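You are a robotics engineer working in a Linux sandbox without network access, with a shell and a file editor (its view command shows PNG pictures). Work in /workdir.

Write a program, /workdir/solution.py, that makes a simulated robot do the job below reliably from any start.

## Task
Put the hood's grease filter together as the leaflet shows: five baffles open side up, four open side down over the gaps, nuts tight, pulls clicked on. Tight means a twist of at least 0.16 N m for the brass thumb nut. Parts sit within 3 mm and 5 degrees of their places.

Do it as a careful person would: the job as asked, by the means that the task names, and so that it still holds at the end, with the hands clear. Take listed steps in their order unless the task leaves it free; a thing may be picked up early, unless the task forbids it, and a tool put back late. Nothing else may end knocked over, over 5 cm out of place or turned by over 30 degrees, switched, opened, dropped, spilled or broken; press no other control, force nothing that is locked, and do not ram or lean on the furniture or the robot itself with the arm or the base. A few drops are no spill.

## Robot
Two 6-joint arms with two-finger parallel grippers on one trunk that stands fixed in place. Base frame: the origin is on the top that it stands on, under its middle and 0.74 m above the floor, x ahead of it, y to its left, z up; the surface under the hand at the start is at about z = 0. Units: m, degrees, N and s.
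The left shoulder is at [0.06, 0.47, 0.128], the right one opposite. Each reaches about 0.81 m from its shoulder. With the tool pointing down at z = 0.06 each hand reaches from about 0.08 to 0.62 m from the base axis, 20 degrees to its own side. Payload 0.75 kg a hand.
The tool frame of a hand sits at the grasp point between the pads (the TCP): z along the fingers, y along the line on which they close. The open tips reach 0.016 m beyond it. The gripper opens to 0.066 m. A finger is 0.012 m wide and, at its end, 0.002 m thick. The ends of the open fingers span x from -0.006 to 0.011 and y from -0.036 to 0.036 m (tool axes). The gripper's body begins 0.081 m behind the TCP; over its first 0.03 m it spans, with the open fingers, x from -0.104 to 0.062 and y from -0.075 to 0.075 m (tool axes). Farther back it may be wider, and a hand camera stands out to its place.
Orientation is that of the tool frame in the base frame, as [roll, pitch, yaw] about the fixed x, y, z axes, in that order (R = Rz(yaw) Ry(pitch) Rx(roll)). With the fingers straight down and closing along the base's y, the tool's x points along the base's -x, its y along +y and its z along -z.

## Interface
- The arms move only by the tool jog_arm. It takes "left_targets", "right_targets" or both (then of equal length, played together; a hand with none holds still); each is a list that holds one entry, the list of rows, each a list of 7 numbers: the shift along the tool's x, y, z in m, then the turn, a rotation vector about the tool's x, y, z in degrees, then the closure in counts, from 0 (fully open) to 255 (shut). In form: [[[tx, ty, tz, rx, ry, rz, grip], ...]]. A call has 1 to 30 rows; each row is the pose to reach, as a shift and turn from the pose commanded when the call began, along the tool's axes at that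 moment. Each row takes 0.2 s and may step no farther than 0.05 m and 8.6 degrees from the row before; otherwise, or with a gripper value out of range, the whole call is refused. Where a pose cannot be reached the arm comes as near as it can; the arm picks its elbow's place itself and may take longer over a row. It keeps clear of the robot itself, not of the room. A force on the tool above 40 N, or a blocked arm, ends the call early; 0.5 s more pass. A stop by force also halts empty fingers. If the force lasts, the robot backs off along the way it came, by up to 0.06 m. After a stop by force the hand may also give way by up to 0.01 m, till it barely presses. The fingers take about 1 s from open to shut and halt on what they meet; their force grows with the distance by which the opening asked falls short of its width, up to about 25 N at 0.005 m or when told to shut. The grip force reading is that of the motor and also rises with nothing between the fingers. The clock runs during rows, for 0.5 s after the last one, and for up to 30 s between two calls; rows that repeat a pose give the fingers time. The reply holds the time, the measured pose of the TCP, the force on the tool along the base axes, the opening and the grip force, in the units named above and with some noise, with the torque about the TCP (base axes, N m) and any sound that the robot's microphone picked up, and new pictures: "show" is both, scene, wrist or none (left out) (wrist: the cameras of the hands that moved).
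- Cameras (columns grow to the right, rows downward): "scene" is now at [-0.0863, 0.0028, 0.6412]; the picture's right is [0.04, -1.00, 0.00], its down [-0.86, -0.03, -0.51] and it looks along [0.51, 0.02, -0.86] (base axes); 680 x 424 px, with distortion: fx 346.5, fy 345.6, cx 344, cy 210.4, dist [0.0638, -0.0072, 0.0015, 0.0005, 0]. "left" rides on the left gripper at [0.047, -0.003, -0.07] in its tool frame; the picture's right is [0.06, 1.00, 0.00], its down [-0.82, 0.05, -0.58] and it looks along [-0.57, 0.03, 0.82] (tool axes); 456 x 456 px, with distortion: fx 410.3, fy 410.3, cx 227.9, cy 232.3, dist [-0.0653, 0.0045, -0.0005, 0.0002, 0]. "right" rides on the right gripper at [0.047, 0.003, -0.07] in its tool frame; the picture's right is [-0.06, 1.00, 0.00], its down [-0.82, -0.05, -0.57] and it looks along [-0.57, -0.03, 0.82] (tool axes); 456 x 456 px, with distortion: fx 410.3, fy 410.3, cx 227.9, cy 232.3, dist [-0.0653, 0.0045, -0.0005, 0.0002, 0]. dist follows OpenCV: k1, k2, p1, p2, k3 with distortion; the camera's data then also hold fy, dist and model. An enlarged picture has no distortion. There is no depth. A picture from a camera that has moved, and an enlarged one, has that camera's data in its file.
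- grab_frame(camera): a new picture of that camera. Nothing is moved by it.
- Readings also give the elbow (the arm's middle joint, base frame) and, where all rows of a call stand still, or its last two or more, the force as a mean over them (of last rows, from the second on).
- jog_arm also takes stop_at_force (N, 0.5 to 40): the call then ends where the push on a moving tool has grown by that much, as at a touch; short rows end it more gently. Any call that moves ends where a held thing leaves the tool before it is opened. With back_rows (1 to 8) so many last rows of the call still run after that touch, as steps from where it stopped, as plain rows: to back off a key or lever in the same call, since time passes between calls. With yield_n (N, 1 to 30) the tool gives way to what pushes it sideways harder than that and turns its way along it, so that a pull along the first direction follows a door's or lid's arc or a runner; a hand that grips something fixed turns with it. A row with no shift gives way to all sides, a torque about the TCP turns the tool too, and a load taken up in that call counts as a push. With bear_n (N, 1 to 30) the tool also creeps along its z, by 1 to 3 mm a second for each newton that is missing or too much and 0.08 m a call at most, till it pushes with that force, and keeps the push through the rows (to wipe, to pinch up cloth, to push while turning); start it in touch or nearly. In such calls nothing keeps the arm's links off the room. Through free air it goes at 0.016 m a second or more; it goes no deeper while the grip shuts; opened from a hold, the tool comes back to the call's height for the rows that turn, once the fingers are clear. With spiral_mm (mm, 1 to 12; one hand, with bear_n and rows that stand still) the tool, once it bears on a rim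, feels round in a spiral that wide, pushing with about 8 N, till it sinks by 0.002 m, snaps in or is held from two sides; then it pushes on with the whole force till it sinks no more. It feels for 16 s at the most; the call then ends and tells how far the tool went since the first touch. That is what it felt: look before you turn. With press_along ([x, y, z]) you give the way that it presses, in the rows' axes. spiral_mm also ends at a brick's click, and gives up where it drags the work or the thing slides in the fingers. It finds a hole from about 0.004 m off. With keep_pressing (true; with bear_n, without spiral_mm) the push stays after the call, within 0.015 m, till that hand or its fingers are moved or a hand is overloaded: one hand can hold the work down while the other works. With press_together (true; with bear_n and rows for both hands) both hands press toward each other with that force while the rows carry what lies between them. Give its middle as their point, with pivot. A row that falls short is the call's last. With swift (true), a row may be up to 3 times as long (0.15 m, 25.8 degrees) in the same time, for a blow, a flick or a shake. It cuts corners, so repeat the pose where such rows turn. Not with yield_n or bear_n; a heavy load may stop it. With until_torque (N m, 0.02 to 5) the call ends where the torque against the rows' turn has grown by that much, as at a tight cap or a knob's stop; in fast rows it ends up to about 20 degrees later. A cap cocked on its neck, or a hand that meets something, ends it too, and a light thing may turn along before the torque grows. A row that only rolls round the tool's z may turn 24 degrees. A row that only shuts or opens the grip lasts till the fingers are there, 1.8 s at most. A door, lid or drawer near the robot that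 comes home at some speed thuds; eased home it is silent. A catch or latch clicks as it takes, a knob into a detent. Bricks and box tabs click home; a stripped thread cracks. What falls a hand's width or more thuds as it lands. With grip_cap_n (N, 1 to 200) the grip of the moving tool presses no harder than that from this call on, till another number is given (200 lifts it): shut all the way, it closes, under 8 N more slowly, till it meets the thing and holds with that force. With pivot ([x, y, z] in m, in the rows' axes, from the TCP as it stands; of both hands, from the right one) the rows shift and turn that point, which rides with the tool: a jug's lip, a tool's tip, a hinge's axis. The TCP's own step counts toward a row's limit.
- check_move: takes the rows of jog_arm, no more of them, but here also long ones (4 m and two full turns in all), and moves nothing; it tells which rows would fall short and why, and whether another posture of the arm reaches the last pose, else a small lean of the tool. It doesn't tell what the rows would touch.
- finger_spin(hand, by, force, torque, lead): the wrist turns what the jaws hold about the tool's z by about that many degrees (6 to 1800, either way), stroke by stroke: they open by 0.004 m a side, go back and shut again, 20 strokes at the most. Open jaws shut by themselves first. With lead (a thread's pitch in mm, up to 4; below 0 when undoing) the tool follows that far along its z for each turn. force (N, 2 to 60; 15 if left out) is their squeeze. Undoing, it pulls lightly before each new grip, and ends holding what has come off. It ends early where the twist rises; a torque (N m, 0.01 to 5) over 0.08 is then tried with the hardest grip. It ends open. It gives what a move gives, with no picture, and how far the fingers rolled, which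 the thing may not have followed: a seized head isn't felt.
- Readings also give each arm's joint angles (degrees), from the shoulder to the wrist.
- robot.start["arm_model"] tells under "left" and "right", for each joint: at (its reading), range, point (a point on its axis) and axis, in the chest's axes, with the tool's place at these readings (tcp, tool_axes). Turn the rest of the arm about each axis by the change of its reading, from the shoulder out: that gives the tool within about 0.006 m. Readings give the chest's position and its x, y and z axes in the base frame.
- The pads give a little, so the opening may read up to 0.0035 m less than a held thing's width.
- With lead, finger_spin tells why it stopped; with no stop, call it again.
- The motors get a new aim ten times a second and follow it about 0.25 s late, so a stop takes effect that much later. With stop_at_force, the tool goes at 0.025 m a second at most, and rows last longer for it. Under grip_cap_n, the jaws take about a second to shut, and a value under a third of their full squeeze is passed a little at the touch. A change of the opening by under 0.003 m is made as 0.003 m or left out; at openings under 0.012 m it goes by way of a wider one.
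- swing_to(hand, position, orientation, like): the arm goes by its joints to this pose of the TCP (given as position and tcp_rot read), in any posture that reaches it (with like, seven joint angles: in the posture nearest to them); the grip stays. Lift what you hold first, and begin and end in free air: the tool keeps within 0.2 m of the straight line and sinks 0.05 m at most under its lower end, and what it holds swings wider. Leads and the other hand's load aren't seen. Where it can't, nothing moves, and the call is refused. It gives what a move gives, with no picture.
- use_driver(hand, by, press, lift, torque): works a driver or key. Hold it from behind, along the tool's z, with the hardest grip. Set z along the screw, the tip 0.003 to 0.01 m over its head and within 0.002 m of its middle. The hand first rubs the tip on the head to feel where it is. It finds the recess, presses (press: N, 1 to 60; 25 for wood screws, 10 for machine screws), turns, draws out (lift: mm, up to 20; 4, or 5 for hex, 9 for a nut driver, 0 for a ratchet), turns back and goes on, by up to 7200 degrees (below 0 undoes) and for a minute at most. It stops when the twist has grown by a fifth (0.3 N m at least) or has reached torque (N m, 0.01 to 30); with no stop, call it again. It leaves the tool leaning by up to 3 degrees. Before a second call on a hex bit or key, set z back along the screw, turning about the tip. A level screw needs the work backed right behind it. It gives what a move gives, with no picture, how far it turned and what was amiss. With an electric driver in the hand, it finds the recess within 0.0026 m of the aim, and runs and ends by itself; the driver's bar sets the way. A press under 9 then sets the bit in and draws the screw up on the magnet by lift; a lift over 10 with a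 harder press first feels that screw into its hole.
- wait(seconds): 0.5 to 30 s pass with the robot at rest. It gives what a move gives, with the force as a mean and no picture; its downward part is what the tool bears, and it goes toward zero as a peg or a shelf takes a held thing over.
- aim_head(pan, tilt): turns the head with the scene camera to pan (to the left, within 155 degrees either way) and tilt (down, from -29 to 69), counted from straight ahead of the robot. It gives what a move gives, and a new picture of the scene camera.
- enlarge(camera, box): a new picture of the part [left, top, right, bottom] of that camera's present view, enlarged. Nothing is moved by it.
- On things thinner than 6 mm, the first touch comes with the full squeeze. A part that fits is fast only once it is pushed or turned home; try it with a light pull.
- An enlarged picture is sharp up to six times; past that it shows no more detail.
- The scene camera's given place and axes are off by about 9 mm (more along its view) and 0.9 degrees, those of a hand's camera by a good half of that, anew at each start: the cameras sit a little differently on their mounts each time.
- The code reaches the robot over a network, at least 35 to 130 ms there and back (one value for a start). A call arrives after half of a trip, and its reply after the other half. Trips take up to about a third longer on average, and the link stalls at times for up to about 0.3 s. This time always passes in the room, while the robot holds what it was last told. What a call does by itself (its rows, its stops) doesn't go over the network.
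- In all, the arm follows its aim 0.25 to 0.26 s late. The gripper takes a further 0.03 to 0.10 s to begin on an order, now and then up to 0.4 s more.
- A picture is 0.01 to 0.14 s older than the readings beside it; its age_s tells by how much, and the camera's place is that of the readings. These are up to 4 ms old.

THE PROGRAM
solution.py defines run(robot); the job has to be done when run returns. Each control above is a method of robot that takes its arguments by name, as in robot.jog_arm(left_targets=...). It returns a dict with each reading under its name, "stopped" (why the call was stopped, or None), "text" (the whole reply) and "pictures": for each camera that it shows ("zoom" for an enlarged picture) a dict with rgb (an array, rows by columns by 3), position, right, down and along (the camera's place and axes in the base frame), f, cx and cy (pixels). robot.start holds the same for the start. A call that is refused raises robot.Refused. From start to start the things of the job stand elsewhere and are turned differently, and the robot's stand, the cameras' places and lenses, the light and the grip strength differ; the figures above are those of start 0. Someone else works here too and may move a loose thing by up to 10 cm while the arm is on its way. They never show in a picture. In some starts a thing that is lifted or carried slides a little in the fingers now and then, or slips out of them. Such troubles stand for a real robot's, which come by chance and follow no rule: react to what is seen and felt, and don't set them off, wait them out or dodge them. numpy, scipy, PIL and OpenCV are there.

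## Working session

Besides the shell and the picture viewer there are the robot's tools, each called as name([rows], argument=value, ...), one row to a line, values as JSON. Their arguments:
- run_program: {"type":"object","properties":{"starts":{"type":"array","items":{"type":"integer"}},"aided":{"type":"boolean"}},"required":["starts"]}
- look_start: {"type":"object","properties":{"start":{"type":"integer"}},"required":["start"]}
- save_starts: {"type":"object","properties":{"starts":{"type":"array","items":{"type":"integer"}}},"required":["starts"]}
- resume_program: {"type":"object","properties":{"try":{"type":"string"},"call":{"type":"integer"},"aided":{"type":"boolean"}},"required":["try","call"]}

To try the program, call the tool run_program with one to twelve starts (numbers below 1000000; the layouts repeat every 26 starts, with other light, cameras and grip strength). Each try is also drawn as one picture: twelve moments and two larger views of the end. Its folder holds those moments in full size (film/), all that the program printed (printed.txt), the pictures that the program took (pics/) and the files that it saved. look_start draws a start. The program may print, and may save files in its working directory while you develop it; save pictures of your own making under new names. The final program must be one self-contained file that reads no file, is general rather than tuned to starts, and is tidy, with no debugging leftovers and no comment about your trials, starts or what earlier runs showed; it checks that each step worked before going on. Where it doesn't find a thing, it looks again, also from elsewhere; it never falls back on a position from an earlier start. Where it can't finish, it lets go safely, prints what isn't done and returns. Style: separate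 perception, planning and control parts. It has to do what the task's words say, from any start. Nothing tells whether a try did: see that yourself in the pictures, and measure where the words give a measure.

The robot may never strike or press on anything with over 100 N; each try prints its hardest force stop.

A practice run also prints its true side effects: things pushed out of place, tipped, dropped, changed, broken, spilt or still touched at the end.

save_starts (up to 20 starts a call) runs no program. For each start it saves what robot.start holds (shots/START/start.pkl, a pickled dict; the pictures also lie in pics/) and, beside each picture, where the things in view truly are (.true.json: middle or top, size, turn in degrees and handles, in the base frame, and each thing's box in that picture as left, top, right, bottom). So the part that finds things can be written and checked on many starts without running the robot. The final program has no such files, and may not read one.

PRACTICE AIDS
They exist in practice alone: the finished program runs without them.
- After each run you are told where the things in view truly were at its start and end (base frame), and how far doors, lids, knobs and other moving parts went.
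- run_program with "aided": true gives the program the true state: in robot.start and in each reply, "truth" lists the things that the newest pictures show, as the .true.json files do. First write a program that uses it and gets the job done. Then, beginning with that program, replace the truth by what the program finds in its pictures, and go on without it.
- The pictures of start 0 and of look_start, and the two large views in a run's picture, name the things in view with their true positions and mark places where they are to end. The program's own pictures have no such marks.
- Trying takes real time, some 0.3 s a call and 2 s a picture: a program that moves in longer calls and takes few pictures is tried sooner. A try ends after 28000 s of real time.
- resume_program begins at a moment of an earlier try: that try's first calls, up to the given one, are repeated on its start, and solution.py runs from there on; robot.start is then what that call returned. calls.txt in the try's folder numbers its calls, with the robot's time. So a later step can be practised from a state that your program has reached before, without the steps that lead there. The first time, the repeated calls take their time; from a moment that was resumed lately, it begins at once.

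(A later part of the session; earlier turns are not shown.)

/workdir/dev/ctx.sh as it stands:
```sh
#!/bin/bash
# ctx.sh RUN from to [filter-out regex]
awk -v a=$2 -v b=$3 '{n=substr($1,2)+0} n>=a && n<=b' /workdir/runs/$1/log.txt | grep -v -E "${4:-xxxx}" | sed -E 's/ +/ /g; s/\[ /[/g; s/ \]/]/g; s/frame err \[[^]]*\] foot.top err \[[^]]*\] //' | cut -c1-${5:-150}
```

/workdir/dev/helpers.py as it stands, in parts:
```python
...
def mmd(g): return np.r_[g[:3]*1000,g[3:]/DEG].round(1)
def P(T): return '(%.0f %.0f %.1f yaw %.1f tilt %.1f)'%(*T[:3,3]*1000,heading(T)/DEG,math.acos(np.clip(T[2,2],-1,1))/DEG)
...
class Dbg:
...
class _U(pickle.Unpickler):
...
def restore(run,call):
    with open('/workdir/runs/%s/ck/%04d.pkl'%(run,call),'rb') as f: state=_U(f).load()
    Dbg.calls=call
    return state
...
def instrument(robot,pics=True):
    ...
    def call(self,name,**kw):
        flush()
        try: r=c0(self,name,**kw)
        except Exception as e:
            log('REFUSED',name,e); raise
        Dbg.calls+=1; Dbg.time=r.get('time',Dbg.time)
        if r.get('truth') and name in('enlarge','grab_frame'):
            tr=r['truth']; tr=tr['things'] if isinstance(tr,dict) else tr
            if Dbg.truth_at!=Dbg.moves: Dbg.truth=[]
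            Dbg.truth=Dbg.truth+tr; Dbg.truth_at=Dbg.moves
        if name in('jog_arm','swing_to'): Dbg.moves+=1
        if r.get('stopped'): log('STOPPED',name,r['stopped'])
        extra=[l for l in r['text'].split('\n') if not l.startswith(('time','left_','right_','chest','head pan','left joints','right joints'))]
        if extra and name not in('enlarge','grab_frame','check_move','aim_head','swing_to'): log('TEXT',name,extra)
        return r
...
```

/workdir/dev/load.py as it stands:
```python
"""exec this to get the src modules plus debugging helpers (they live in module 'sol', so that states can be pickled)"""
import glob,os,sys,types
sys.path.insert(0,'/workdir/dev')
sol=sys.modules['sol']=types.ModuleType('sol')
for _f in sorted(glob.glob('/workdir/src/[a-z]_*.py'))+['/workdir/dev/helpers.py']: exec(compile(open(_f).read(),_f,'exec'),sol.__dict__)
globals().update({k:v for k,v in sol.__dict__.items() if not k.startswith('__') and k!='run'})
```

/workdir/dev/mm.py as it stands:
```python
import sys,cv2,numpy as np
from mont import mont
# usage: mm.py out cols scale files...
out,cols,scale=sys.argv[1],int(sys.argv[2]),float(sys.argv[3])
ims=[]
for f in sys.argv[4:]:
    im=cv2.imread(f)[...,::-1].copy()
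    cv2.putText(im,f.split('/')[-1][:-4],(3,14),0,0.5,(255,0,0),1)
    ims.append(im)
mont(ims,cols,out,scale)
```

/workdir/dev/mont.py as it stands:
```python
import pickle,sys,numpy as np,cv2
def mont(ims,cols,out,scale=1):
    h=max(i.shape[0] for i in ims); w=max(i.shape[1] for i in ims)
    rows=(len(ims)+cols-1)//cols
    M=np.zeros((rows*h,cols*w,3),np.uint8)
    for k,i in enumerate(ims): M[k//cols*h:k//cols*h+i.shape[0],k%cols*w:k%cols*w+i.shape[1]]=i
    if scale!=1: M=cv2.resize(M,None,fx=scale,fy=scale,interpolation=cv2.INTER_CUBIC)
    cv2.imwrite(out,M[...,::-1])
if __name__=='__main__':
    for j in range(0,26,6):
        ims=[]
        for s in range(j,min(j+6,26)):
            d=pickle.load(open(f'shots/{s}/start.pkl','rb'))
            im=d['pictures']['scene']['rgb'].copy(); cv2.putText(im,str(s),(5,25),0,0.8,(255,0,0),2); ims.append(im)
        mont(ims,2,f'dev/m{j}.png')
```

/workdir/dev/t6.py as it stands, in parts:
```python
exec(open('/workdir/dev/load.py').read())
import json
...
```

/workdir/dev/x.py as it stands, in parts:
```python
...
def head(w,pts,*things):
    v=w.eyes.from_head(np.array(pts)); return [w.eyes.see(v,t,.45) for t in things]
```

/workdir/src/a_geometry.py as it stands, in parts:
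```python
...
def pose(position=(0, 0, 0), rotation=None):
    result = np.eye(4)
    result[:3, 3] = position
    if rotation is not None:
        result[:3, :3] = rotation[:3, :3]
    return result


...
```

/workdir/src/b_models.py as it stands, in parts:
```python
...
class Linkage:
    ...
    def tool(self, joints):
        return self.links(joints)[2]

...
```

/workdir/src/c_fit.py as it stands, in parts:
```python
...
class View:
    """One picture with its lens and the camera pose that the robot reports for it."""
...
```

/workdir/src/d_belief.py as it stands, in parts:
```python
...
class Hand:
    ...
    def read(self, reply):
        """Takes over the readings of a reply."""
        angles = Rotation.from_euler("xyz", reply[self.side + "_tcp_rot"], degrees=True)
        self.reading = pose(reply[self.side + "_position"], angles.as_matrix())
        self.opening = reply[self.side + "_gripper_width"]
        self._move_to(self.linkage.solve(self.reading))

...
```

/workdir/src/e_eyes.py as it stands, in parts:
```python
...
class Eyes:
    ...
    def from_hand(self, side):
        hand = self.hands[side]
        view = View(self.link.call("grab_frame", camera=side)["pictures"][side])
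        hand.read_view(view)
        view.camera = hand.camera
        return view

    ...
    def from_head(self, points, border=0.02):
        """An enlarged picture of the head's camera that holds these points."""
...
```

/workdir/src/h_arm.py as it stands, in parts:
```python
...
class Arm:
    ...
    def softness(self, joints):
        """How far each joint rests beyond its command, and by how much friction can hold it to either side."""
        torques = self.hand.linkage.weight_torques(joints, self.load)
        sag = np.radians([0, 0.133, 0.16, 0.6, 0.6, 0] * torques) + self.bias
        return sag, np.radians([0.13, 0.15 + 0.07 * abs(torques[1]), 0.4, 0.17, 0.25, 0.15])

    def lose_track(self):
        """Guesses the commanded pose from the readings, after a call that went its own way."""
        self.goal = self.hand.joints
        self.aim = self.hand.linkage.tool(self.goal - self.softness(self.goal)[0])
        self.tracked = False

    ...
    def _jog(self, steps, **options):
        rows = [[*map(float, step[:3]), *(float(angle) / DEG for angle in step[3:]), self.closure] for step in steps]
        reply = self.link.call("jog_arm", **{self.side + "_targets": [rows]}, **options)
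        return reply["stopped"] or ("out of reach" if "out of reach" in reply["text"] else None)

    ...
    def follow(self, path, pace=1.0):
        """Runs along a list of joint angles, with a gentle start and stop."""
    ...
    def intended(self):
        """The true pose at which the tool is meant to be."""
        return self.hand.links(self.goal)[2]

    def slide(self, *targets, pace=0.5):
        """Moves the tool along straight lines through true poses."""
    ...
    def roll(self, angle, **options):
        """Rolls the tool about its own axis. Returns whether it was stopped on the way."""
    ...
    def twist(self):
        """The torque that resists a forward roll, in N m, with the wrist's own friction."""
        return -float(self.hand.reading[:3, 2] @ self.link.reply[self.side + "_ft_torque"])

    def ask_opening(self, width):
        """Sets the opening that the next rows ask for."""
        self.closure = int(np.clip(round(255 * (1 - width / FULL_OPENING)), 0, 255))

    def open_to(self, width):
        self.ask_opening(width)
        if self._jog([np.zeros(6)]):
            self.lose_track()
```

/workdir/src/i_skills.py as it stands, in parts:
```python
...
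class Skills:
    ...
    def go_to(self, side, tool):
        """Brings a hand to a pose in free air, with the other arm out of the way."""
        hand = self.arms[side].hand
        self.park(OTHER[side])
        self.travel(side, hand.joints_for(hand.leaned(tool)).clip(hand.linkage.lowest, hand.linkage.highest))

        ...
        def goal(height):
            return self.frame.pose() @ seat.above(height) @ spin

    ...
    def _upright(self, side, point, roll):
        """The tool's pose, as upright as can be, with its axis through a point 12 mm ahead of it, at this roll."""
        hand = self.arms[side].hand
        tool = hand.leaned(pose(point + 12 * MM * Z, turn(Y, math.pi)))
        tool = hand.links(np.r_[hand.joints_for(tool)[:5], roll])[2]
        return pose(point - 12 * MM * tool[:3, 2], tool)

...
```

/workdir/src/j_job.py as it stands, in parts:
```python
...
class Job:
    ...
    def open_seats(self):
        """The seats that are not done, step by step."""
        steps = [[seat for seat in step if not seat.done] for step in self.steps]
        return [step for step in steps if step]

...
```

run_program(starts=[28])

```text
start 28: the program ran to its end; ended at 32 s after 27 calls; force stops 0; side effects: none; picture: runs/026_start28/film.png
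truly, at the start (base frame, m): filter frame middle [0.37, 0.07, 0.025], turned -90.0 degrees; filter baffle middle [0.33, 0.511, 0.016], turned 90.0 degrees; filter baffle middle [0.33, 0.453, 0.016], turned 90.0 degrees; filter baffle middle [0.33, 0.395, 0.016], turned -90.0 degrees; filter baffle middle [0.33, 0.337, 0.016], turned 90.0 degrees; filter baffle middle [0.33, 0.279, 0.016], turned -90.0 degrees; filter baffle middle [0.33, -0.129, 0.016], turned 90.0 degrees; filter baffle middle [0.092, -0.199, 0.007], turned 0.0 degrees; filter baffle middle [0.33, -0.241, 0.016], turned 90.0 degrees; filter baffle middle [0.33, -0.297, 0.016], turned 90.0 degrees; blue clamp bar middle [0.493, 0.395, 0.021], turned -90.0 degrees; blue clamp bar middle [0.493, -0.255, 0.021], turned -90.0 degrees; black pull middle [0.396, -0.349, 0.023], turned 90.0 degrees; black pull middle [0.293, -0.383, 0.023], turned -72.0 degrees; brass thumb nut middle [0.609, -0.25, 0.007], turned 144.0 degrees; brass thumb nut middle [0.225, -0.437, 0.007], turned 141.0 degrees
truly, at the end (base frame, m): filter frame middle [0.37, 0.07, 0.025], turned -90.0 degrees; filter baffle middle [0.33, 0.511, 0.016], turned 90.0 degrees; filter baffle middle [0.33, 0.453, 0.016], turned 90.0 degrees; filter baffle middle [0.33, 0.395, 0.016], turned -90.0 degrees; filter baffle middle [0.33, 0.337, 0.016], turned 90.0 degrees; filter baffle middle [0.33, 0.279, 0.016], turned -90.0 degrees; filter baffle middle [0.33, -0.129, 0.016], turned 90.0 degrees; filter baffle middle [0.092, -0.199, 0.007], turned 0.0 degrees; filter baffle middle [0.33, -0.241, 0.016], turned 90.0 degrees; filter baffle middle [0.33, -0.297, 0.016], turned 90.0 degrees; blue clamp bar middle [0.493, 0.395, 0.021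], turned -90.0 degrees; blue clamp bar middle [0.493, -0.255, 0.021], turned -90.0 degrees; black pull middle [0.293, -0.383, 0.023], turned -72.0 degrees; brass thumb nut middle [0.609, -0.25, 0.007], turned 144.0 degrees; brass thumb nut middle [0.225, -0.437, 0.007], turned 141.0 degrees; brass thumb nut middle [0.295, -0.459, 0.007], turned -138.0 degrees
e q [  47.8   70.2   15.4    2.4   92.1 -144.2] dq [-0.16  0.74 -1.56  0.02  0.39 -0.23] dx [ 2.8  0.8  0.6  0.3 -0.3  0.1] F [-7.3, -8.5, -0.1] T [0.16, -0.1, -0.01]
roll False q [  47.8   70.    16.5    2.3   91.5 -120.2] dq [-0.14  0.53 -0.48 -0.05 -0.15 -0.2 ] dx [ 2.1 -0.1 -2.9  0.  -0.1  0.1] F [-3.7, -4.2, -1.8] T [0.1, -0.11, 0.0]
roll False q [ 47.8  70.2  15.6   2.3  92.1 -96.5] dq [-0.15  0.75 -1.39 -0.11  0.38 -0.47] dx [ 2.7  0.2 -0.4  0.1 -0.3  0.3] F [-5.6, -7.0, -1.2] T [0.1, -0.1, 0.0]
roll False q [ 47.8  70.2  16.1   2.3  91.7 -72.4] dq [-0.15  0.7  -0.81 -0.06  0.03 -0.4 ] dx [ 2.3 -0.1 -2.9  0.  -0.1  0.2] F [4.2, 6.7, 1.8] T [-0.11, 0.07, 0.0]
roll False q [ 47.8  70.1  17.2   2.4  91.1 -48.4] dq [-0.15  0.66  0.28 -0.01 -0.59 -0.37] dx [ 1.4 -0.9 -8.2 -0.3  0.2  0.2] F [-1.9, -1.7, -1.6] T [0.05, -0.04, -0.01]
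roll False q [ 47.8  70.4  15.2   2.3  92.3 -24.4] dq [-0.14  0.91 -1.7  -0.12  0.64 -0.43] dx [ 2.6  0.1 -0.4  0.  -0.2  0.3] F [3.6, 2.4, 1.5] T [-0.15, 0.04, 0.04]
roll False q [47.8 70.7 16.3  2.4 91.5 -0.4] dq [-0.14  1.19 -0.65  0.04 -0.22 -0.37] dx [ 1.7  0.  -8.9 -0.2  0.2  0.2] F [7.5, 7.8, -0.5] T [-0.13, 0.1, 0.0]
roll False q [47.8 70.5 16.9  2.4 91.1 23.7] dq [-0.12  1.07 -0.04  0.03 -0.62 -0.34] dx [  1.3  -0.2 -10.8  -0.3   0.3   0.2] F [8.5, 8.5, 0.7] T [-0.07, 0.15, 0.02]
roll False q [47.8 70.6 16.9  2.3 91.4 47.6] dq [-0.12  1.1  -0.04 -0.09 -0.32 -0.42] dx [  1.   -1.3 -11.1  -0.6   0.4   0.3] F [-3.5, -2.9, -1.9] T [0.09, -0.11, -0.05]
roll False q [47.8 70.5 16.8  2.4 91.2 71.6] dq [-0.12  1.04 -0.18  0.03 -0.47 -0.39] dx [ 1.3 -0.2 -9.7 -0.3  0.3  0.3] F [8.4, 8.9, -0.3] T [-0.12, 0.1, -0.02]
roll False q [47.8 70.4 16.9  2.4 91.2 95.6] dq [-0.14  0.98 -0.05  0.   -0.46 -0.43] dx [ 1.4 -0.7 -9.8 -0.4  0.3  0.3] F [0.4, 0.5, -1.9] T [0.05, -0.1, -0.01]
roll False q [ 47.8  70.5  15.9   2.2  91.9 119.6] dq [-0.12  0.99 -1.   -0.13  0.19 -0.39] dx [ 2.  -0.3 -4.9 -0.2  0.   0.3] F [-5.6, -7.0, -1.9] T [0.14, -0.12, 0.0]
roll False q [ 47.7  70.8  15.9   2.4  91.7 143.6] dq [-0.17  1.29 -1.08  0.02 -0.02 -0.38] dx [ 2.4  0.1 -7.6 -0.1  0.1  0.2] F [3.6, 4.4, 0.4] T [-0.1, 0.06, -0.01]
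roll False q [ 47.8  70.6  16.3   2.4  91.5 167.8] dq [-0.13  1.11 -0.65  0.03 -0.19 -0.16] dx [ 1.7  0.  -8.  -0.2  0.2  0. ] F [-3.1, -3.1, -2.0] T [0.1, -0.13, 0.01]
up q [ 47.8  63.9  16.9   2.3  93.2 168. ] dq [-0.14  0.25 -0.06 -0.08  0.02 -0.04] dx [ 1.3 -1.2 -2.3 -0.2  0.1 -0.1] F [3.5, 4.6, -1.3] T [0.01, -0.08, -0.03]
```

```bash
cd /workdir/dev; head -2 ../runs/026_start28/printed.txt | cut -c1-200; ls ../runs/026_start28/pics/*.png | tr '\n' ' '; python3 mm.py a.png 3 1 $(ls ../runs/026_start28/pics/*zoom*.png)
```

```text
there q [  47.8   70.    15.7    2.4   91.8 -168.1] dq [-0.12  0.56 -1.25 -0.02  0.16 -0.14] dx [ 2.7  1.   0.9  0.4 -0.4  0. ] F [-8.4, -9.3, -1.8] T [0.07, -0.06, -0.01]
roll False q [  47.8   70.2   15.4    2.4   92.1 -144.2] dq [-0.16  0.74 -1.56  0.02  0.39 -0.23] dx [ 2.8  0.8  0.6  0.3 -0.3  0.1] F [-7.3, -8.5, -0.1] T [0.16, -0.1, -0.01]
../runs/026_start28/pics/000_left.png ../runs/026_start28/pics/000_right.png ../runs/026_start28/pics/000_scene.png ../runs/026_start28/pics/009_zoom.png ../runs/026_start28/pics/013_zoom.png ../runs/026_start28/pics/015_zoom.png ../runs/026_start28/pics/017_zoom.png ../runs/026_start28/pics/019_zoom.png ../runs/026_start28/pics/025_zoom.png 
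```

View /workdir/dev/a.png

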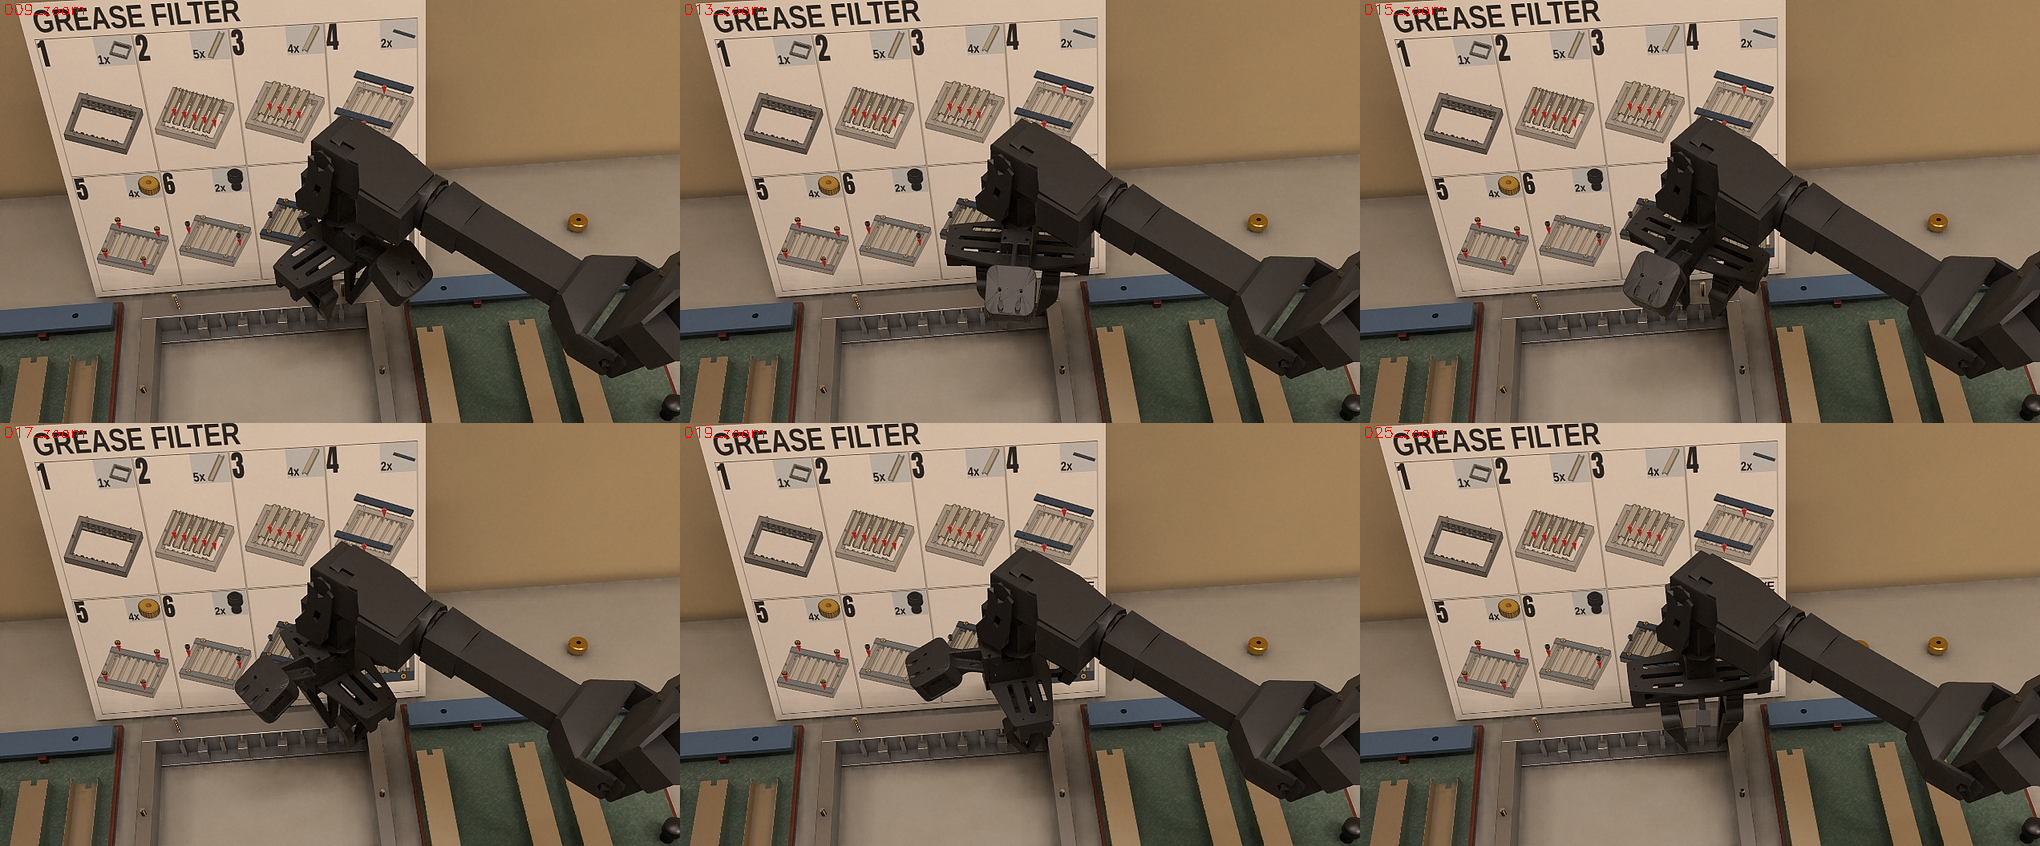

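```bash
cd /workdir; cat > solution.py <<'E'
exec(open('/workdir/dev/load.py').read())
def run(robot):
    instrument(robot)
    job=restore('025_start28',578); Dbg.calls=0
    s=job.skills; link=s.link; link.reply=robot.start
    for h in job.bench.hands.values(): h.read(robot.start)
    for a in s.arms.values(): a.lose_track(); a.closure=0
    seat=[q for q in job.open_seats()[0] if q.thing][0]
    c=(s.frame.pose()@seat.place)[:3,3]+13*MM*Z
    arm=s.arms['right']; arm.ask_opening(0.036); first=-168*DEG
    s.go_to('right',s._upright('right',c+0.045*Z,first))
    arm.slide(s._upright('right',c,first),pace=0.2)
    def rep(tag):
        r=link.reply; print('%.1f'%r['time'],tag,'dq',((arm.hand.joints-arm.goal)/DEG).round(1),'dx',mmd(gap(arm.intended(),arm.hand.pose()))[:3],'F',np.round(r['right_force']),'tw %.2f'%arm.twist())
    def swing(roll):
        arm.goal=np.r_[arm.goal[:5],roll*DEG]
        q=arm.goal-arm.softness(arm.goal)[0]
        arm.aim=arm.hand.linkage.tool(q)
        like=list(link.reply['right_joint angles'])
        if not hasattr(swing,'s'): swing.s=like[6]/(arm.hand.joints[5]/DEG); print(like)
        like[6]=roll*np.sign(swing.s)
        ang=Rotation.from_matrix(arm.aim[:3,:3]).as_euler('xyz',degrees=True)
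        link.call('swing_to',hand='right',position=arm.aim[:3,3].tolist(),orientation=ang.tolist(),like=like)
        rep('swing %d'%roll)
    rep('there')
    for r in (-168,168,-168,100,-168,0,24,48,72,-168): swing(r)
    for k in range(2):
        arm.roll(270*DEG); rep('roll fwd')
        arm.roll(-270*DEG); rep('roll back')
    swing(-168)
    for k in range(3):
        st=arm.roll(120*DEG,until_torque=0.02); rep('until %s'%st)
        link.call('wait',seconds=3); rep('wait')
        arm.roll(-20*DEG); rep('roll')
        arm.follow([arm.goal]); rep('follow')
        link.call('wait',seconds=3); rep('wait')
    swing(-168)
    t=link.call('finger_spin',hand='right',by=360,force=15); rep('spin'); print(t['text'][-300:])
E
```

```text
(no output)
```

run_program(starts=[28])

```text
start 28: the program ran to its end; ended at 101 s after 38 calls; force stops 0; side effects: none; picture: runs/027_start28/film.png
truly, at the start (base frame, m): filter frame middle [0.37, 0.07, 0.025], turned -90.0 degrees; filter baffle middle [0.33, 0.511, 0.016], turned 90.0 degrees; filter baffle middle [0.33, 0.453, 0.016], turned 90.0 degrees; filter baffle middle [0.33, 0.395, 0.016], turned -90.0 degrees; filter baffle middle [0.33, 0.337, 0.016], turned 90.0 degrees; filter baffle middle [0.33, 0.279, 0.016], turned -90.0 degrees; filter baffle middle [0.33, -0.129, 0.016], turned 90.0 degrees; filter baffle middle [0.092, -0.199, 0.007], turned 0.0 degrees; filter baffle middle [0.33, -0.241, 0.016], turned 90.0 degrees; filter baffle middle [0.33, -0.297, 0.016], turned 90.0 degrees; blue clamp bar middle [0.493, 0.395, 0.021], turned -90.0 degrees; blue clamp bar middle [0.493, -0.255, 0.021], turned -90.0 degrees; black pull middle [0.396, -0.349, 0.023], turned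 90.0 degrees; black pull middle [0.293, -0.383, 0.023], turned -72.0 degrees; brass thumb nut middle [0.609, -0.25, 0.007], turned 144.0 degrees; brass thumb nut middle [0.225, -0.437, 0.007], turned 141.0 degrees
truly, at the end (base frame, m): filter frame middle [0.37, 0.07, 0.025], turned -90.0 degrees; filter baffle middle [0.33, 0.511, 0.016], turned 90.0 degrees; filter baffle middle [0.33, 0.453, 0.016], turned 90.0 degrees; filter baffle middle [0.33, 0.395, 0.016], turned -90.0 degrees; filter baffle middle [0.33, 0.337, 0.016], turned 90.0 degrees; filter baffle middle [0.33, 0.279, 0.016], turned -90.0 degrees; filter baffle middle [0.33, -0.129, 0.016], turned 90.0 degrees; filter baffle middle [0.092, -0.199, 0.007], turned 0.0 degrees; filter baffle middle [0.33, -0.241, 0.016], turned 90.0 degrees; filter baffle middle [0.33, -0.297, 0.016], turned 90.0 degrees; blue clamp bar middle [0.493, 0.395, 0.021], turned -90.0 degrees; blue clamp bar middle [0.493, -0.255, 0.021], turned -90.0 degrees; black pull middle [0.293, -0.383, 0.023], turned -72.0 degrees; brass thumb nut middle [0.225, -0.437, 0.007], turned 141.0 degrees; brass thumb nut middle [0.295, -0.459, 0.007], turned -138.0 degrees; brass thumb nut middle [0.606, -0.356, 0.007], turned -29.0 degrees
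1. 1.] tw -0.01
41.7 swing 72 dq [-0.1  0.1 -0.5 -0.   0.2 -0.5] dx [ 1.3 -0.4  1.8] F [6. 7. 1.] tw -0.03
45.6 swing -168 dq [-0.1  0.1  0.1  0.1 -0.3  0.1] dx [ 1.1 -0.3 -2. ] F [8. 9. 2.] tw 0.00
48.5 roll fwd dq [-0.1 -0.  -0.6  0.   0.3 -0.6] dx [ 1.3 -0.2  3.4] F [-0. -0.  0.] tw -0.01
51.5 roll back dq [-0.1  0.  -0.  -0.   0.1  0.4] dx [ 1.  -1.1  0.1] F [-4. -5. -2.] tw 0.02
54.5 roll fwd dq [-0.1  0.   0.  -0.  -0.2 -0.5] dx [ 1.4 -0.6 -0.4] F [5. 6. 0.] tw -0.00
57.4 roll back dq [-0.1  0.1 -0.5 -0.   0.3  0.4] dx [ 1.2 -0.9  1.5] F [5. 6. 0.] tw 0.01
58.2 swing -168 dq [-0.1 -0.1 -0.4 -0.1  0.3  0.3] dx [ 1.5 -0.5  3.9] F [-6. -6. -2.] tw -0.01
60.8 until False dq [-0.1 -0.2 -0.4 -0.   0.3 -0.5] dx [ 1.5 -0.7  4.5] F [-7. -8. -1.] tw 0.02
64.3 wait dq [-0.1 -0.1 -0.9 -0.1  0.6 -0.4] dx [ 1.7 -0.5  5.9] F [-6. -6. -1.] tw -0.03
65.1 roll dq [-0.1 -0.  -0.8 -0.   0.6  0.3] dx [ 1.4 -0.6  4.7] F [3. 4. 0.] tw 0.01
66.2 follow dq [-0.1  0.  -0.9 -0.1  0.7  0.2] dx [ 1.3 -0.6  4.6] F [3. 3. 0.] tw -0.01
69.8 wait dq [-0.1 -0.1 -0.6 -0.1  0.5  0.2] dx [ 1.2 -0.7  4.2] F [2. 2. 0.] tw -0.02
72.5 until False dq [-0.1 -0.1  0.6  0.1 -0.5 -0.4] dx [ 0.8 -0.7 -1.9] F [ 4.  3. -0.] tw 0.01
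76.0 wait dq [-0.1 -0.2  0.6  0.1 -0.5 -0.3] dx [ 0.8 -0.8 -1.5] F [ 2.  4. -1.] tw 0.04
77.1 roll dq [-0.1 -0.1  0.3  0.1 -0.3  0.1] dx [ 0.8 -0.4 -0.8] F [7. 8. 0.] tw -0.02
78.3 follow dq [-0.1 -0.1  0.4  0.1 -0.3  0.1] dx [ 0.8 -0.5 -0.7] F [3. 4. 0.] tw -0.00
81.8 wait dq [-0.1 -0.2  0.6  0.  -0.5  0.1] dx [ 0.9 -0.5 -0.3] F [ 2.  3. -0.] tw 0.03
84.0 until False dq [-0.1  0.  -0.3 -0.   0.2 -0.5] dx [ 0.9 -0.7  1.5] F [-0. -1. -1.] tw 0.03
87.6 wait dq [-0.1 -0.1 -0.1 -0.  -0.  -0.4] dx [ 1.1 -0.5  1.8] F [-1. -0. -0.] tw 0.02
88.3 roll dq [-0.1 -0.1 -0.4  0.   0.3  0.4] dx [ 1.  -0.6  3.1] F [-6. -6. -1.] tw 0.03
89.5 follow dq [-0.1 -0.2 -0.5  0.   0.4  0.4] dx [ 1.  -0.4  4.7] F [-6. -8. -2.] tw -0.02
93.1 wait dq [-0.1  0.  -1.   0.   0.6  0.3] dx [ 1.1 -0.2  5. ] F [-5. -5. -1.] tw -0.03
97.7 swing -168 dq [-0.1 -0.  -0.2  0.  -0.  -0. ] dx [ 1.4 -0.4  1.5] F [2. 3. 0.] tw 0.02
100.9 spin dq [-0.1 -0.1  0.3  0.  -0.5 -0. ] dx [ 1.5 -0.3 -0.5] F [7. 8. 1.] tw -0.00
t_joint angles: [47.8, 57.3, 0.0, 28.2, 2.4, 91.8, -168.1]
right_elbow: [0.2508, -0.259, 0.2399]
chest position: [0.0, 0.0, 0.1281]
chest axes: [[1.0, 0.0, 0.0], [0.0, 1.0, 0.0], [0.0, 0.0, 1.0]]
head pan, tilt: [-4.9, 64.1]
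fingers rolled: 0.0
strokes: 0
stopped: the jaws are shut, and hold nothing
```

```bash
cd /workdir; head -12 runs/027_start28/printed.txt | cut -c1-150
```

```text
16.3 there dq [-0.1  0.1 -0.5 -0.  -0.  -0. ] dx [2.  0.3 1.6] F [-8. -9. -2.] tw -0.00
[47.8, 57.5, 0.0, 27.4, 2.3, 92.2, -168.1]
17.1 swing -168 dq [-0.2  0.2 -1.8  0.   1.2 -0.1] dx [ 1.9 -0.3  7.5] F [-7. -9. -0.] tw -0.00
22.1 swing 168 dq [-0.1  0.2  0.  -0.  -0.1 -0.3] dx [ 1.1 -1.  -2.3] F [ 4.  4. -1.] tw 0.02
27.1 swing -168 dq [-0.1  0.3  0.8 -0.  -0.7  0.2] dx [ 0.9 -1.3 -6.7] F [10. 10. -0.] tw -0.01
31.4 swing 100 dq [-0.1  0.   0.1 -0.1 -0.2 -0.1] dx [ 1.3 -0.9 -0.8] F [6. 6. 1.] tw 0.01
35.6 swing -168 dq [-0.1  0.1 -0.2 -0.   0.1  0.4] dx [ 1.2 -0.7  0.1] F [-4. -4. -2.] tw -0.04
38.5 swing 0 dq [-0.1 -0.   0.2  0.  -0.1 -0.3] dx [ 0.5 -0.9 -0.9] F [-2. -3. -1.] tw 0.01
39.6 swing 24 dq [-0.1  0.   0.5  0.  -0.4 -0.1] dx [ 0.8 -1.  -3.1] F [-2. -3. -1.] tw -0.02
40.7 swing 48 dq [-0.1 -0.1 -0.2 -0.1  0.2 -0.2] dx [ 1.2 -0.9  1.9] F [1. 1. 1.] tw -0.01
41.7 swing 72 dq [-0.1  0.1 -0.5 -0.   0.2 -0.5] dx [ 1.3 -0.4  1.8] F [6. 7. 1.] tw -0.03
45.6 swing -168 dq [-0.1  0.1  0.1  0.1 -0.3  0.1] dx [ 1.1 -0.3 -2. ] F [8. 9. 2.] tw 0.00
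```

```bash
cd /workdir; cat > solution.py <<'E'
exec(open('/workdir/dev/load.py').read())
def run(robot):
    instrument(robot)
    job=restore('025_start28',578); Dbg.calls=587
    s=job.skills; link=s.link; link.reply=robot.start
    for h in job.bench.hands.values(): h.read(robot.start)
    job.eyes.wide=View(link.call('grab_frame',camera='scene')['pictures']['scene']); job.eyes.head.nominal=job.eyes.wide.reported
    seat=[q for q in job.open_seats()[0] if q.thing][0]
    c=(s.frame.pose()@seat.place)[:3,3]
    arm=s.arms['right']; arm.lose_track(); arm.closure=255
    def rep(tag):
        r=link.reply; print(tag,'q',(arm.hand.joints/DEG).round(1),'tip',P(arm.hand.pose()),'w',r['right_gripper_width'],'F',np.round(r['right_force']),'T',r['right_ft_torque'])
    def look():
        job.eyes.from_head(c+box((-0.03,0.03),(-0.03,0.03),(-0.02,0.04)),0.0); job.eyes.from_hand('right')
    print(c*1000)
    rep('start'); look(); job.eyes.from_head(c+box((-0.14,0.14),(-0.14,0.14),(0,0.25)),0.0)
    link.call('wait',seconds=1); rep('wait')
    arm.open_to(0.036); rep('open'); look()
    for k in range(4):
        arm._jog([np.r_[0,0,-0.008,0,0,0]]); rep('up')
    look(); job.eyes.from_head(c+box((-0.14,0.14),(-0.14,0.14),(0,0.25)),0.0)
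E
```

```text
(no output)
```

resume_program(try="025_start28", call=587)

```text
start 28: the program ran to its end; ended at 793 s after 15 calls; force stops 0; side effects: filter bar is still touched; filter nut is still touched; picture: runs/028_start28/film.png
truly, at the start (base frame, m): filter frame middle [0.37, 0.07, 0.025], turned -90.0 degrees; filter baffle middle [0.33, 0.511, 0.016], turned 90.0 degrees; filter baffle middle [0.33, 0.453, 0.016], turned 90.0 degrees; filter baffle middle [0.33, 0.395, 0.016], turned -90.0 degrees; filter baffle middle [0.33, 0.337, 0.016], turned 90.0 degrees; filter baffle middle [0.33, 0.279, 0.016], turned -90.0 degrees; filter baffle middle [0.33, -0.129, 0.016], turned 90.0 degrees; filter baffle middle [0.092, -0.199, 0.007], turned 0.0 degrees; filter baffle middle [0.33, -0.241, 0.016], turned 90.0 degrees; filter baffle middle [0.33, -0.297, 0.016], turned 90.0 degrees; blue clamp bar middle [0.493, 0.395, 0.021], turned -90.0 degrees; blue clamp bar middle [0.493, -0.255, 0.021], turned -90.0 degrees; black pull middle [0.396, -0.349, 0.023], turned 90.0 degrees; black pull middle [0.293, -0.383, 0.023], turned -72.0 degrees; brass thumb nut middle [0.609, -0.25, 0.007], turned 144.0 degrees; brass thumb nut middle [0.225, -0.437, 0.007], turned 141.0 degrees
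truly, at the end (base frame, m): filter frame middle [0.326, 0.074, 0.035], turned -93.0 degrees; filter baffle middle [0.33, 0.146, 0.025], turned 88.0 degrees; filter baffle middle [0.326, 0.05, 0.028], turned 88.0 degrees; filter baffle middle [0.327, 0.073, 0.022], turned -93.0 degrees; filter baffle middle [0.328, 0.098, 0.027], turned 87.0 degrees; filter baffle middle [0.321, -0.022, 0.026], turned -92.0 degrees; filter baffle middle [0.328, 0.122, 0.02], turned -93.0 degrees; filter baffle middle [0.324, 0.027, 0.024], turned -93.0 degrees; filter baffle middle [0.324, 0.003, 0.03], turned 87.0 degrees; filter baffle middle [0.331, 0.17, 0.018], turned 87.0 degrees; blue clamp bar middle [0.445, 0.069, 0.047], turned 88.0 degrees; blue clamp bar middle [0.207, 0.08, 0.037], turned -93.0 degrees; black pull middle [0.293, -0.383, 0.023], turned -72.0 degrees; brass thumb nut middle [0.609, -0.25, 0.007], turned 144.0 degrees; brass thumb nut middle [0.201, -0.02, 0.05], turned 162.0 degrees; brass thumb nut middle [0.44, -0.03, 0.066], turned -176.0 degrees
[450.52 -25.21  40.21]
start q [ 47.9  70.5  15.4   2.5  93.  -86.9] tip (449 -26 51.9 yaw -42.7 tilt 179.1) w 0.0238 F [-6. -7. -4.] T [-0.34, 0.21, -0.14]
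wait q [ 47.9  70.6  15.4   2.5  93.  -87.5] tip (449 -26 51.9 yaw -42.1 tilt 179.1) w 0.0238 F [-6. -5. -4.] T [-0.26, 0.17, -0.11]
open q [ 47.9  70.4  15.6   2.4  92.2 -88. ] tip (451 -25 52.2 yaw -41.7 tilt 178.4) w 0.035 F [1. 1. 0.] T [0.03, -0.21, -0.04]
up q [ 47.9  70.6  15.4   2.6  93.7 -88. ] tip (448 -28 52.1 yaw -41.6 tilt 179.7) w 0.0354 F [ -9. -10. -11.] T [0.23, -0.25, 0.01]
up q [ 47.9  71.3  13.7   2.6  95.3 -87.9] tip (446 -29 53.7 yaw -41.8 tilt 179.6) w 0.0355 F [ -9.  -9. -13.] T [0.4, -0.47, -0.14]
up q [ 48.   72.4   9.6   2.7  98.2 -87.8] tip (446 -27 63.5 yaw -41.7 tilt 179.6) w 0.0355 F [ -8.  -7. -14.] T [0.31, -0.45, -0.09]
up q [ 48.1  74.5   3.7   2.7 101.9 -87.5] tip (445 -27 71.9 yaw -41.9 tilt 179.6) w 0.0355 F [ -6.  -4. -13.] T [0.24, -0.54, -0.11]
```

```bash
cd /workdir/dev; ls ../runs/028_start28/pics/*.png | xargs -n1 basename | tr '\n' ' '; python3 mm.py a.png 3 0.9 $(ls ../runs/028_start28/pics/*.png | grep -E "zoom|right" | grep -v 000_ | sed -n '1,2p;4,7p')
```

```text
641_scene.png 642_zoom.png 643_right.png 644_zoom.png 647_zoom.png 648_right.png 653_zoom.png 654_right.png 655_zoom.png 
```

View /workdir/dev/a.png

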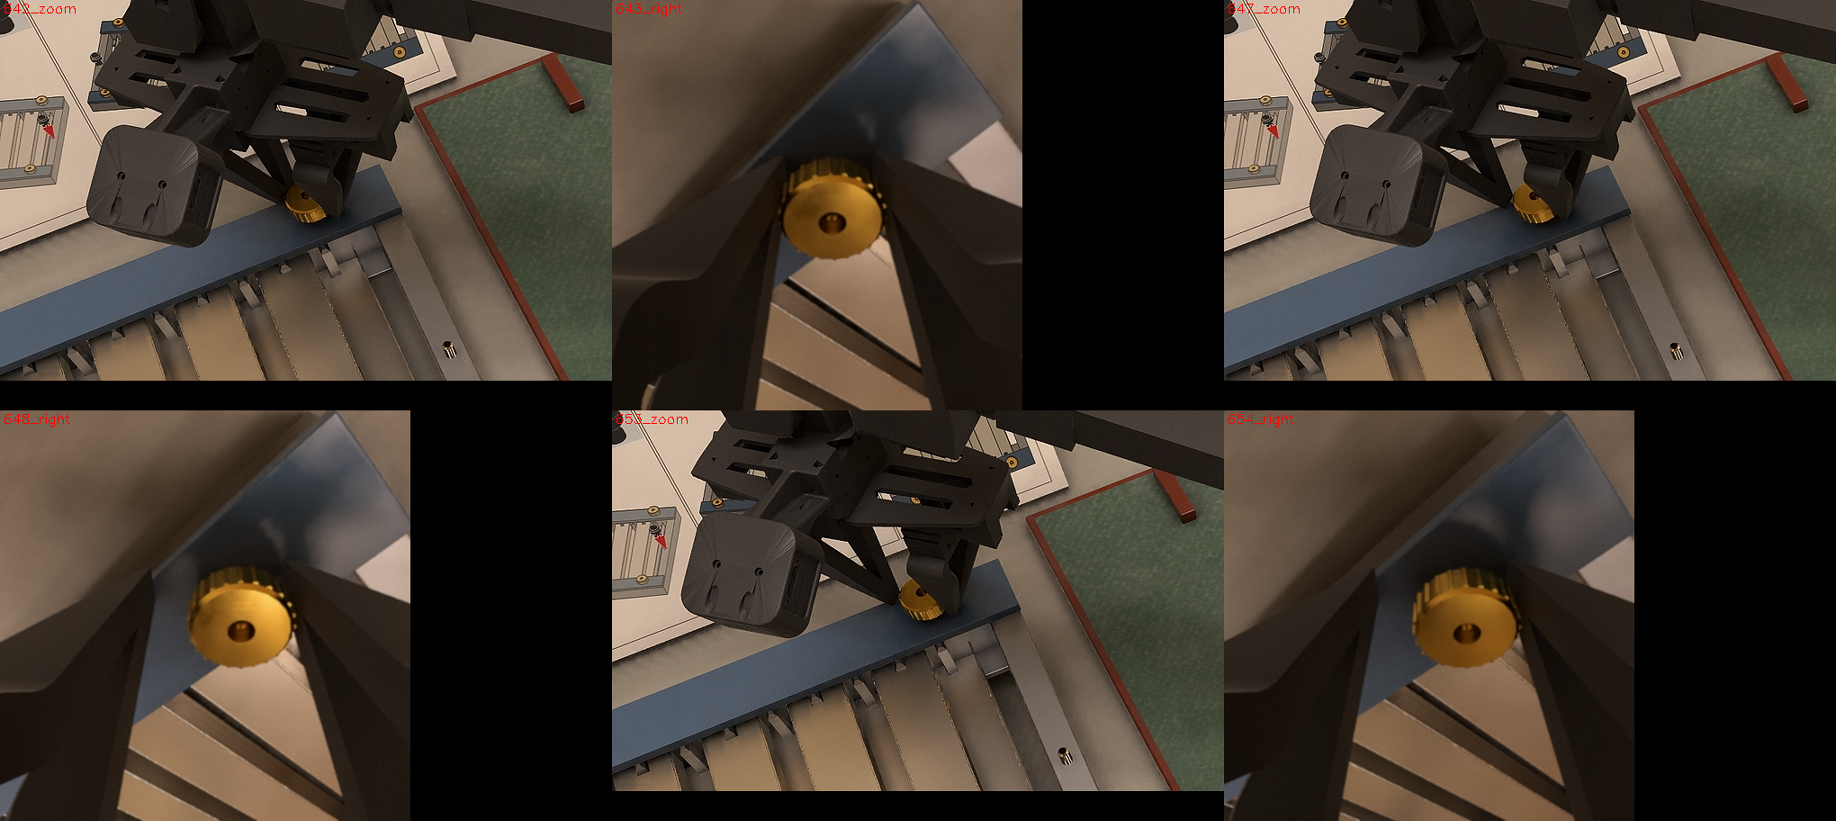

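```bash
cd /workdir; dev/ctx.sh 025_start35 614 646 "frame 0|dq|NO H|try" 190 | head -30; echo; dev/ctx.sh 025_start36 1 47 "dq" 130 | head -24; sed -n 1,3p runs/025_start36/calls.txt
```

```text
[614 877s] ok w nut 0.75 ext 92 u 1.5 [-0.8 0.2 -0.5 -0. -0. -0.] of 0.75/32 0.87/23 (#0)
[614 877s] ok H nut 0.92 ext 62 u 0.4 [0.1 -0.1 0.2 -0. -0. 0.] of 0.92/34 0.89/30 (#0)
[614 877s] misfit 0.7 -0.1 [-0.7 0.1 -0.1 -0.1 -0.1 -0.]
[614 877s] TRUTH nut err [1.6 0.2 0.3] true rel [118. -102. 40.] yaw -48.0 -91.0 tilt 0
[614 877s] CK real 2038 cpu 97 open [2, 2]
[614 877s] PICK thumb nut [121. 100.] right (122 -597 6.4 yaw -30.0 tilt 0.4) grip [5.7 0. 12.9 -0. 7.5 -0.] 0.5s
[618 886s] NO w nut 0.68 ext 84 u 0.6 [1.6 -1.5 0.1 -0.1 -0.3 0.] of 0.68/25 0.60/18 (#0)
[618 886s] SETBACK the thumb nut isn't where it was
[619 888s] slid r 157 [-0.2 0.2 -0.9 0.3 -0. -0.2] [0. -0. -3.]
[619 888s] CK real 2060 cpu 97 open [2, 2]
[634 902s] ok w nut 0.75 ext 80 u 0.7 [0.4 -0.4 -0.4 -0. -0.4 -0.] of 0.75/29 0.43/4 0.76/22 0.65/19 0.68/15 0.75/18 0.71/14 0.69/16 0.69/21 0.76/24 (#0)
[634 902s] PICK thumb nut [121. 100.] right (68 -315 6.4 yaw 0.0 tilt 0.5) grip [7.2 0. 12. -0. 15. 0.] 0.5s
[637 909s] ok w nut 0.74 ext 72 u 0.8 [-0.4 0.6 -0.6 0. -0. -0.] of 0.74/26 0.41/2 (#0)
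[638 911s] slid r 45 [0.1 -1.2 -0.1 -0.2 -0.1 -0.2] [0. 0. 2.]
[639 911s] ok w nut 0.90 ext 83 u 1.2 [0.6 0.4 -0.3 -0. -0.7 -0.] of 0.90/43 0.89/41 (#0)
[640 912s] TEXT jog_arm ["right hand out of reach, approached as far as the arm can: row 2 (row 2: the arm would meet the robot's body; short by 0.009 m and 0.0 degrees)"]
[640 912s] SETBACK the right arm stopped: out of reach
[641 914s] slid r 102 [-2.1 -1.4 -2.6 -0.4 0.3 0.2] [0. -0. -3.]
[641 914s] CK real 2124 cpu 99 open [2, 2]
[641 914s] PICK thumb nut [-121. 100.] right (121 -598 6.3 yaw -30.0 tilt 0.4) grip [5.7 0. 12.9 -0. 7.5 0.] 0.5s
[644 918s] ok w nut 0.72 ext 84 u 0.9 [2.1 -1.5 0.2 -0.1 -0.6 0.] of 0.72/29 0.62/19 (#0)
[645 920s] TEXT jog_arm ["right hand out of reach, approached as far as the arm can: row 5 (row 5: the arm would meet the robot's body; short by 0.008 m and 0.0 degrees)"]
[645 920s] SETBACK the right arm stopped: out of reach
[646 922s] slid r 103 [-0.2 2.4 -2. 0.4 -0.1 -0.] [1. -0. -3.]
[646 922s] CK real 2140 cpu 100 open [2, 2]
[646 922s] PICK thumb nut [-121. 100.] right (68 -314 6.0 yaw -0.0 tilt 0.8) grip [7.2 -0. 12. 0. 15. 0.] 0.5s

[7 11s] try frame (342 -213 0.0 yaw -90.0 tilt 0.0)
[7 11s] NO H frame 0.28 ext 302 u 0.9 [0. -1.6 -2.3 -0.5 0. -0.6] of 0.28/-32 (#0)
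[8 11s] try frame (342 -184 0.0 yaw -90.0 tilt 0.0)
[8 11s] NO H frame 0.34 ext 307 u 2.9 [20.1 13.6 19. 0.9 -0.4 -0.4] of 0.34/-18 (#0)
[9 11s] try frame (342 -253 0.0 yaw -90.0 tilt 0.0)
[9 11s] NO H frame 0.37 ext 304 u 1.1 [-8. 10.2 0.1 0.3 0.2 -0.9] of 0.37/-4 (#0)
[10 11s] try frame (364 27 0.0 yaw -90.0 tilt 0.0)
[10 11s] NO H frame 0.32 ext 322 u 1.6 [-1.2 18.2 0.7 0.7 -0.1 -0.1] of 0.32/-20 (#0)
[11 11s] try frame (364 79 0.0 yaw -90.0 tilt 0.0)
[11 11s] NO H frame 0.24 ext 320 u 2.6 [-23.7 14.8 5.9 0.3 1.1 1.] of 0.24/-49 (#0)
[12 11s] try frame (342 -240 0.0 yaw -90.0 tilt 0.0)
[12 11s] NO H frame 0.36 ext 305 u 0.7 [3.8 -7. 2.6 -0. -0.2 0.1] of 0.36/-7 (#0)
[13 11s] try frame (364 50 0.0 yaw -90.0 tilt 0.0)
[13 11s] NO H frame 0.30 ext 312 u 2.4 [22. 15.2 5.4 0.2 -0.5 -0.2] of 0.30/-28 (#0)
[14 11s] try frame (341 367 0.0 yaw -90.0 tilt 0.0)
[14 11s] NO H frame 0.33 ext 292 u 0.9 [7.1 -4.9 1.2 0. -0.4 -0.1] of 0.33/-15 (#0)
[27 31s] try frame (346 395 0.0 yaw -90.0 tilt 0.0)
[27 31s] NO H frame 0.32 ext 301 u 3.6 [22.1 12.6 -16.6 -1. -0.1 0.2] of 0.32/-26 (#0)
[28 31s] try frame (345 367 0.0 yaw -90.0 tilt 0.0)
[28 31s] NO H frame 0.38 ext 291 u 3.0 [16.8 15.5 16.5 1.2 0.4 0.4] of 0.38/-7 (#0)
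[29 31s] try frame (346 426 0.0 yaw -90.0 tilt 0.0)
[29 31s] NO H frame 0.32 ext 295 u 1.2 [8.9 6.6 6.4 0.4 -0.1 0.5] of 0.32/-19 (#0)
[31 34s] try frame (340 -214 0.0 yaw -90.0 tilt 0.0)
[31 34s] NO H frame 0.30 ext 290 u 1.2 [-4.9 12.8 -0.7 0.4 0.1 0.6] of 0.30/-26 (#0)
1 0.9 s swing_to
2 6.0 s jog_arm
3 6.8 s jog_arm
```

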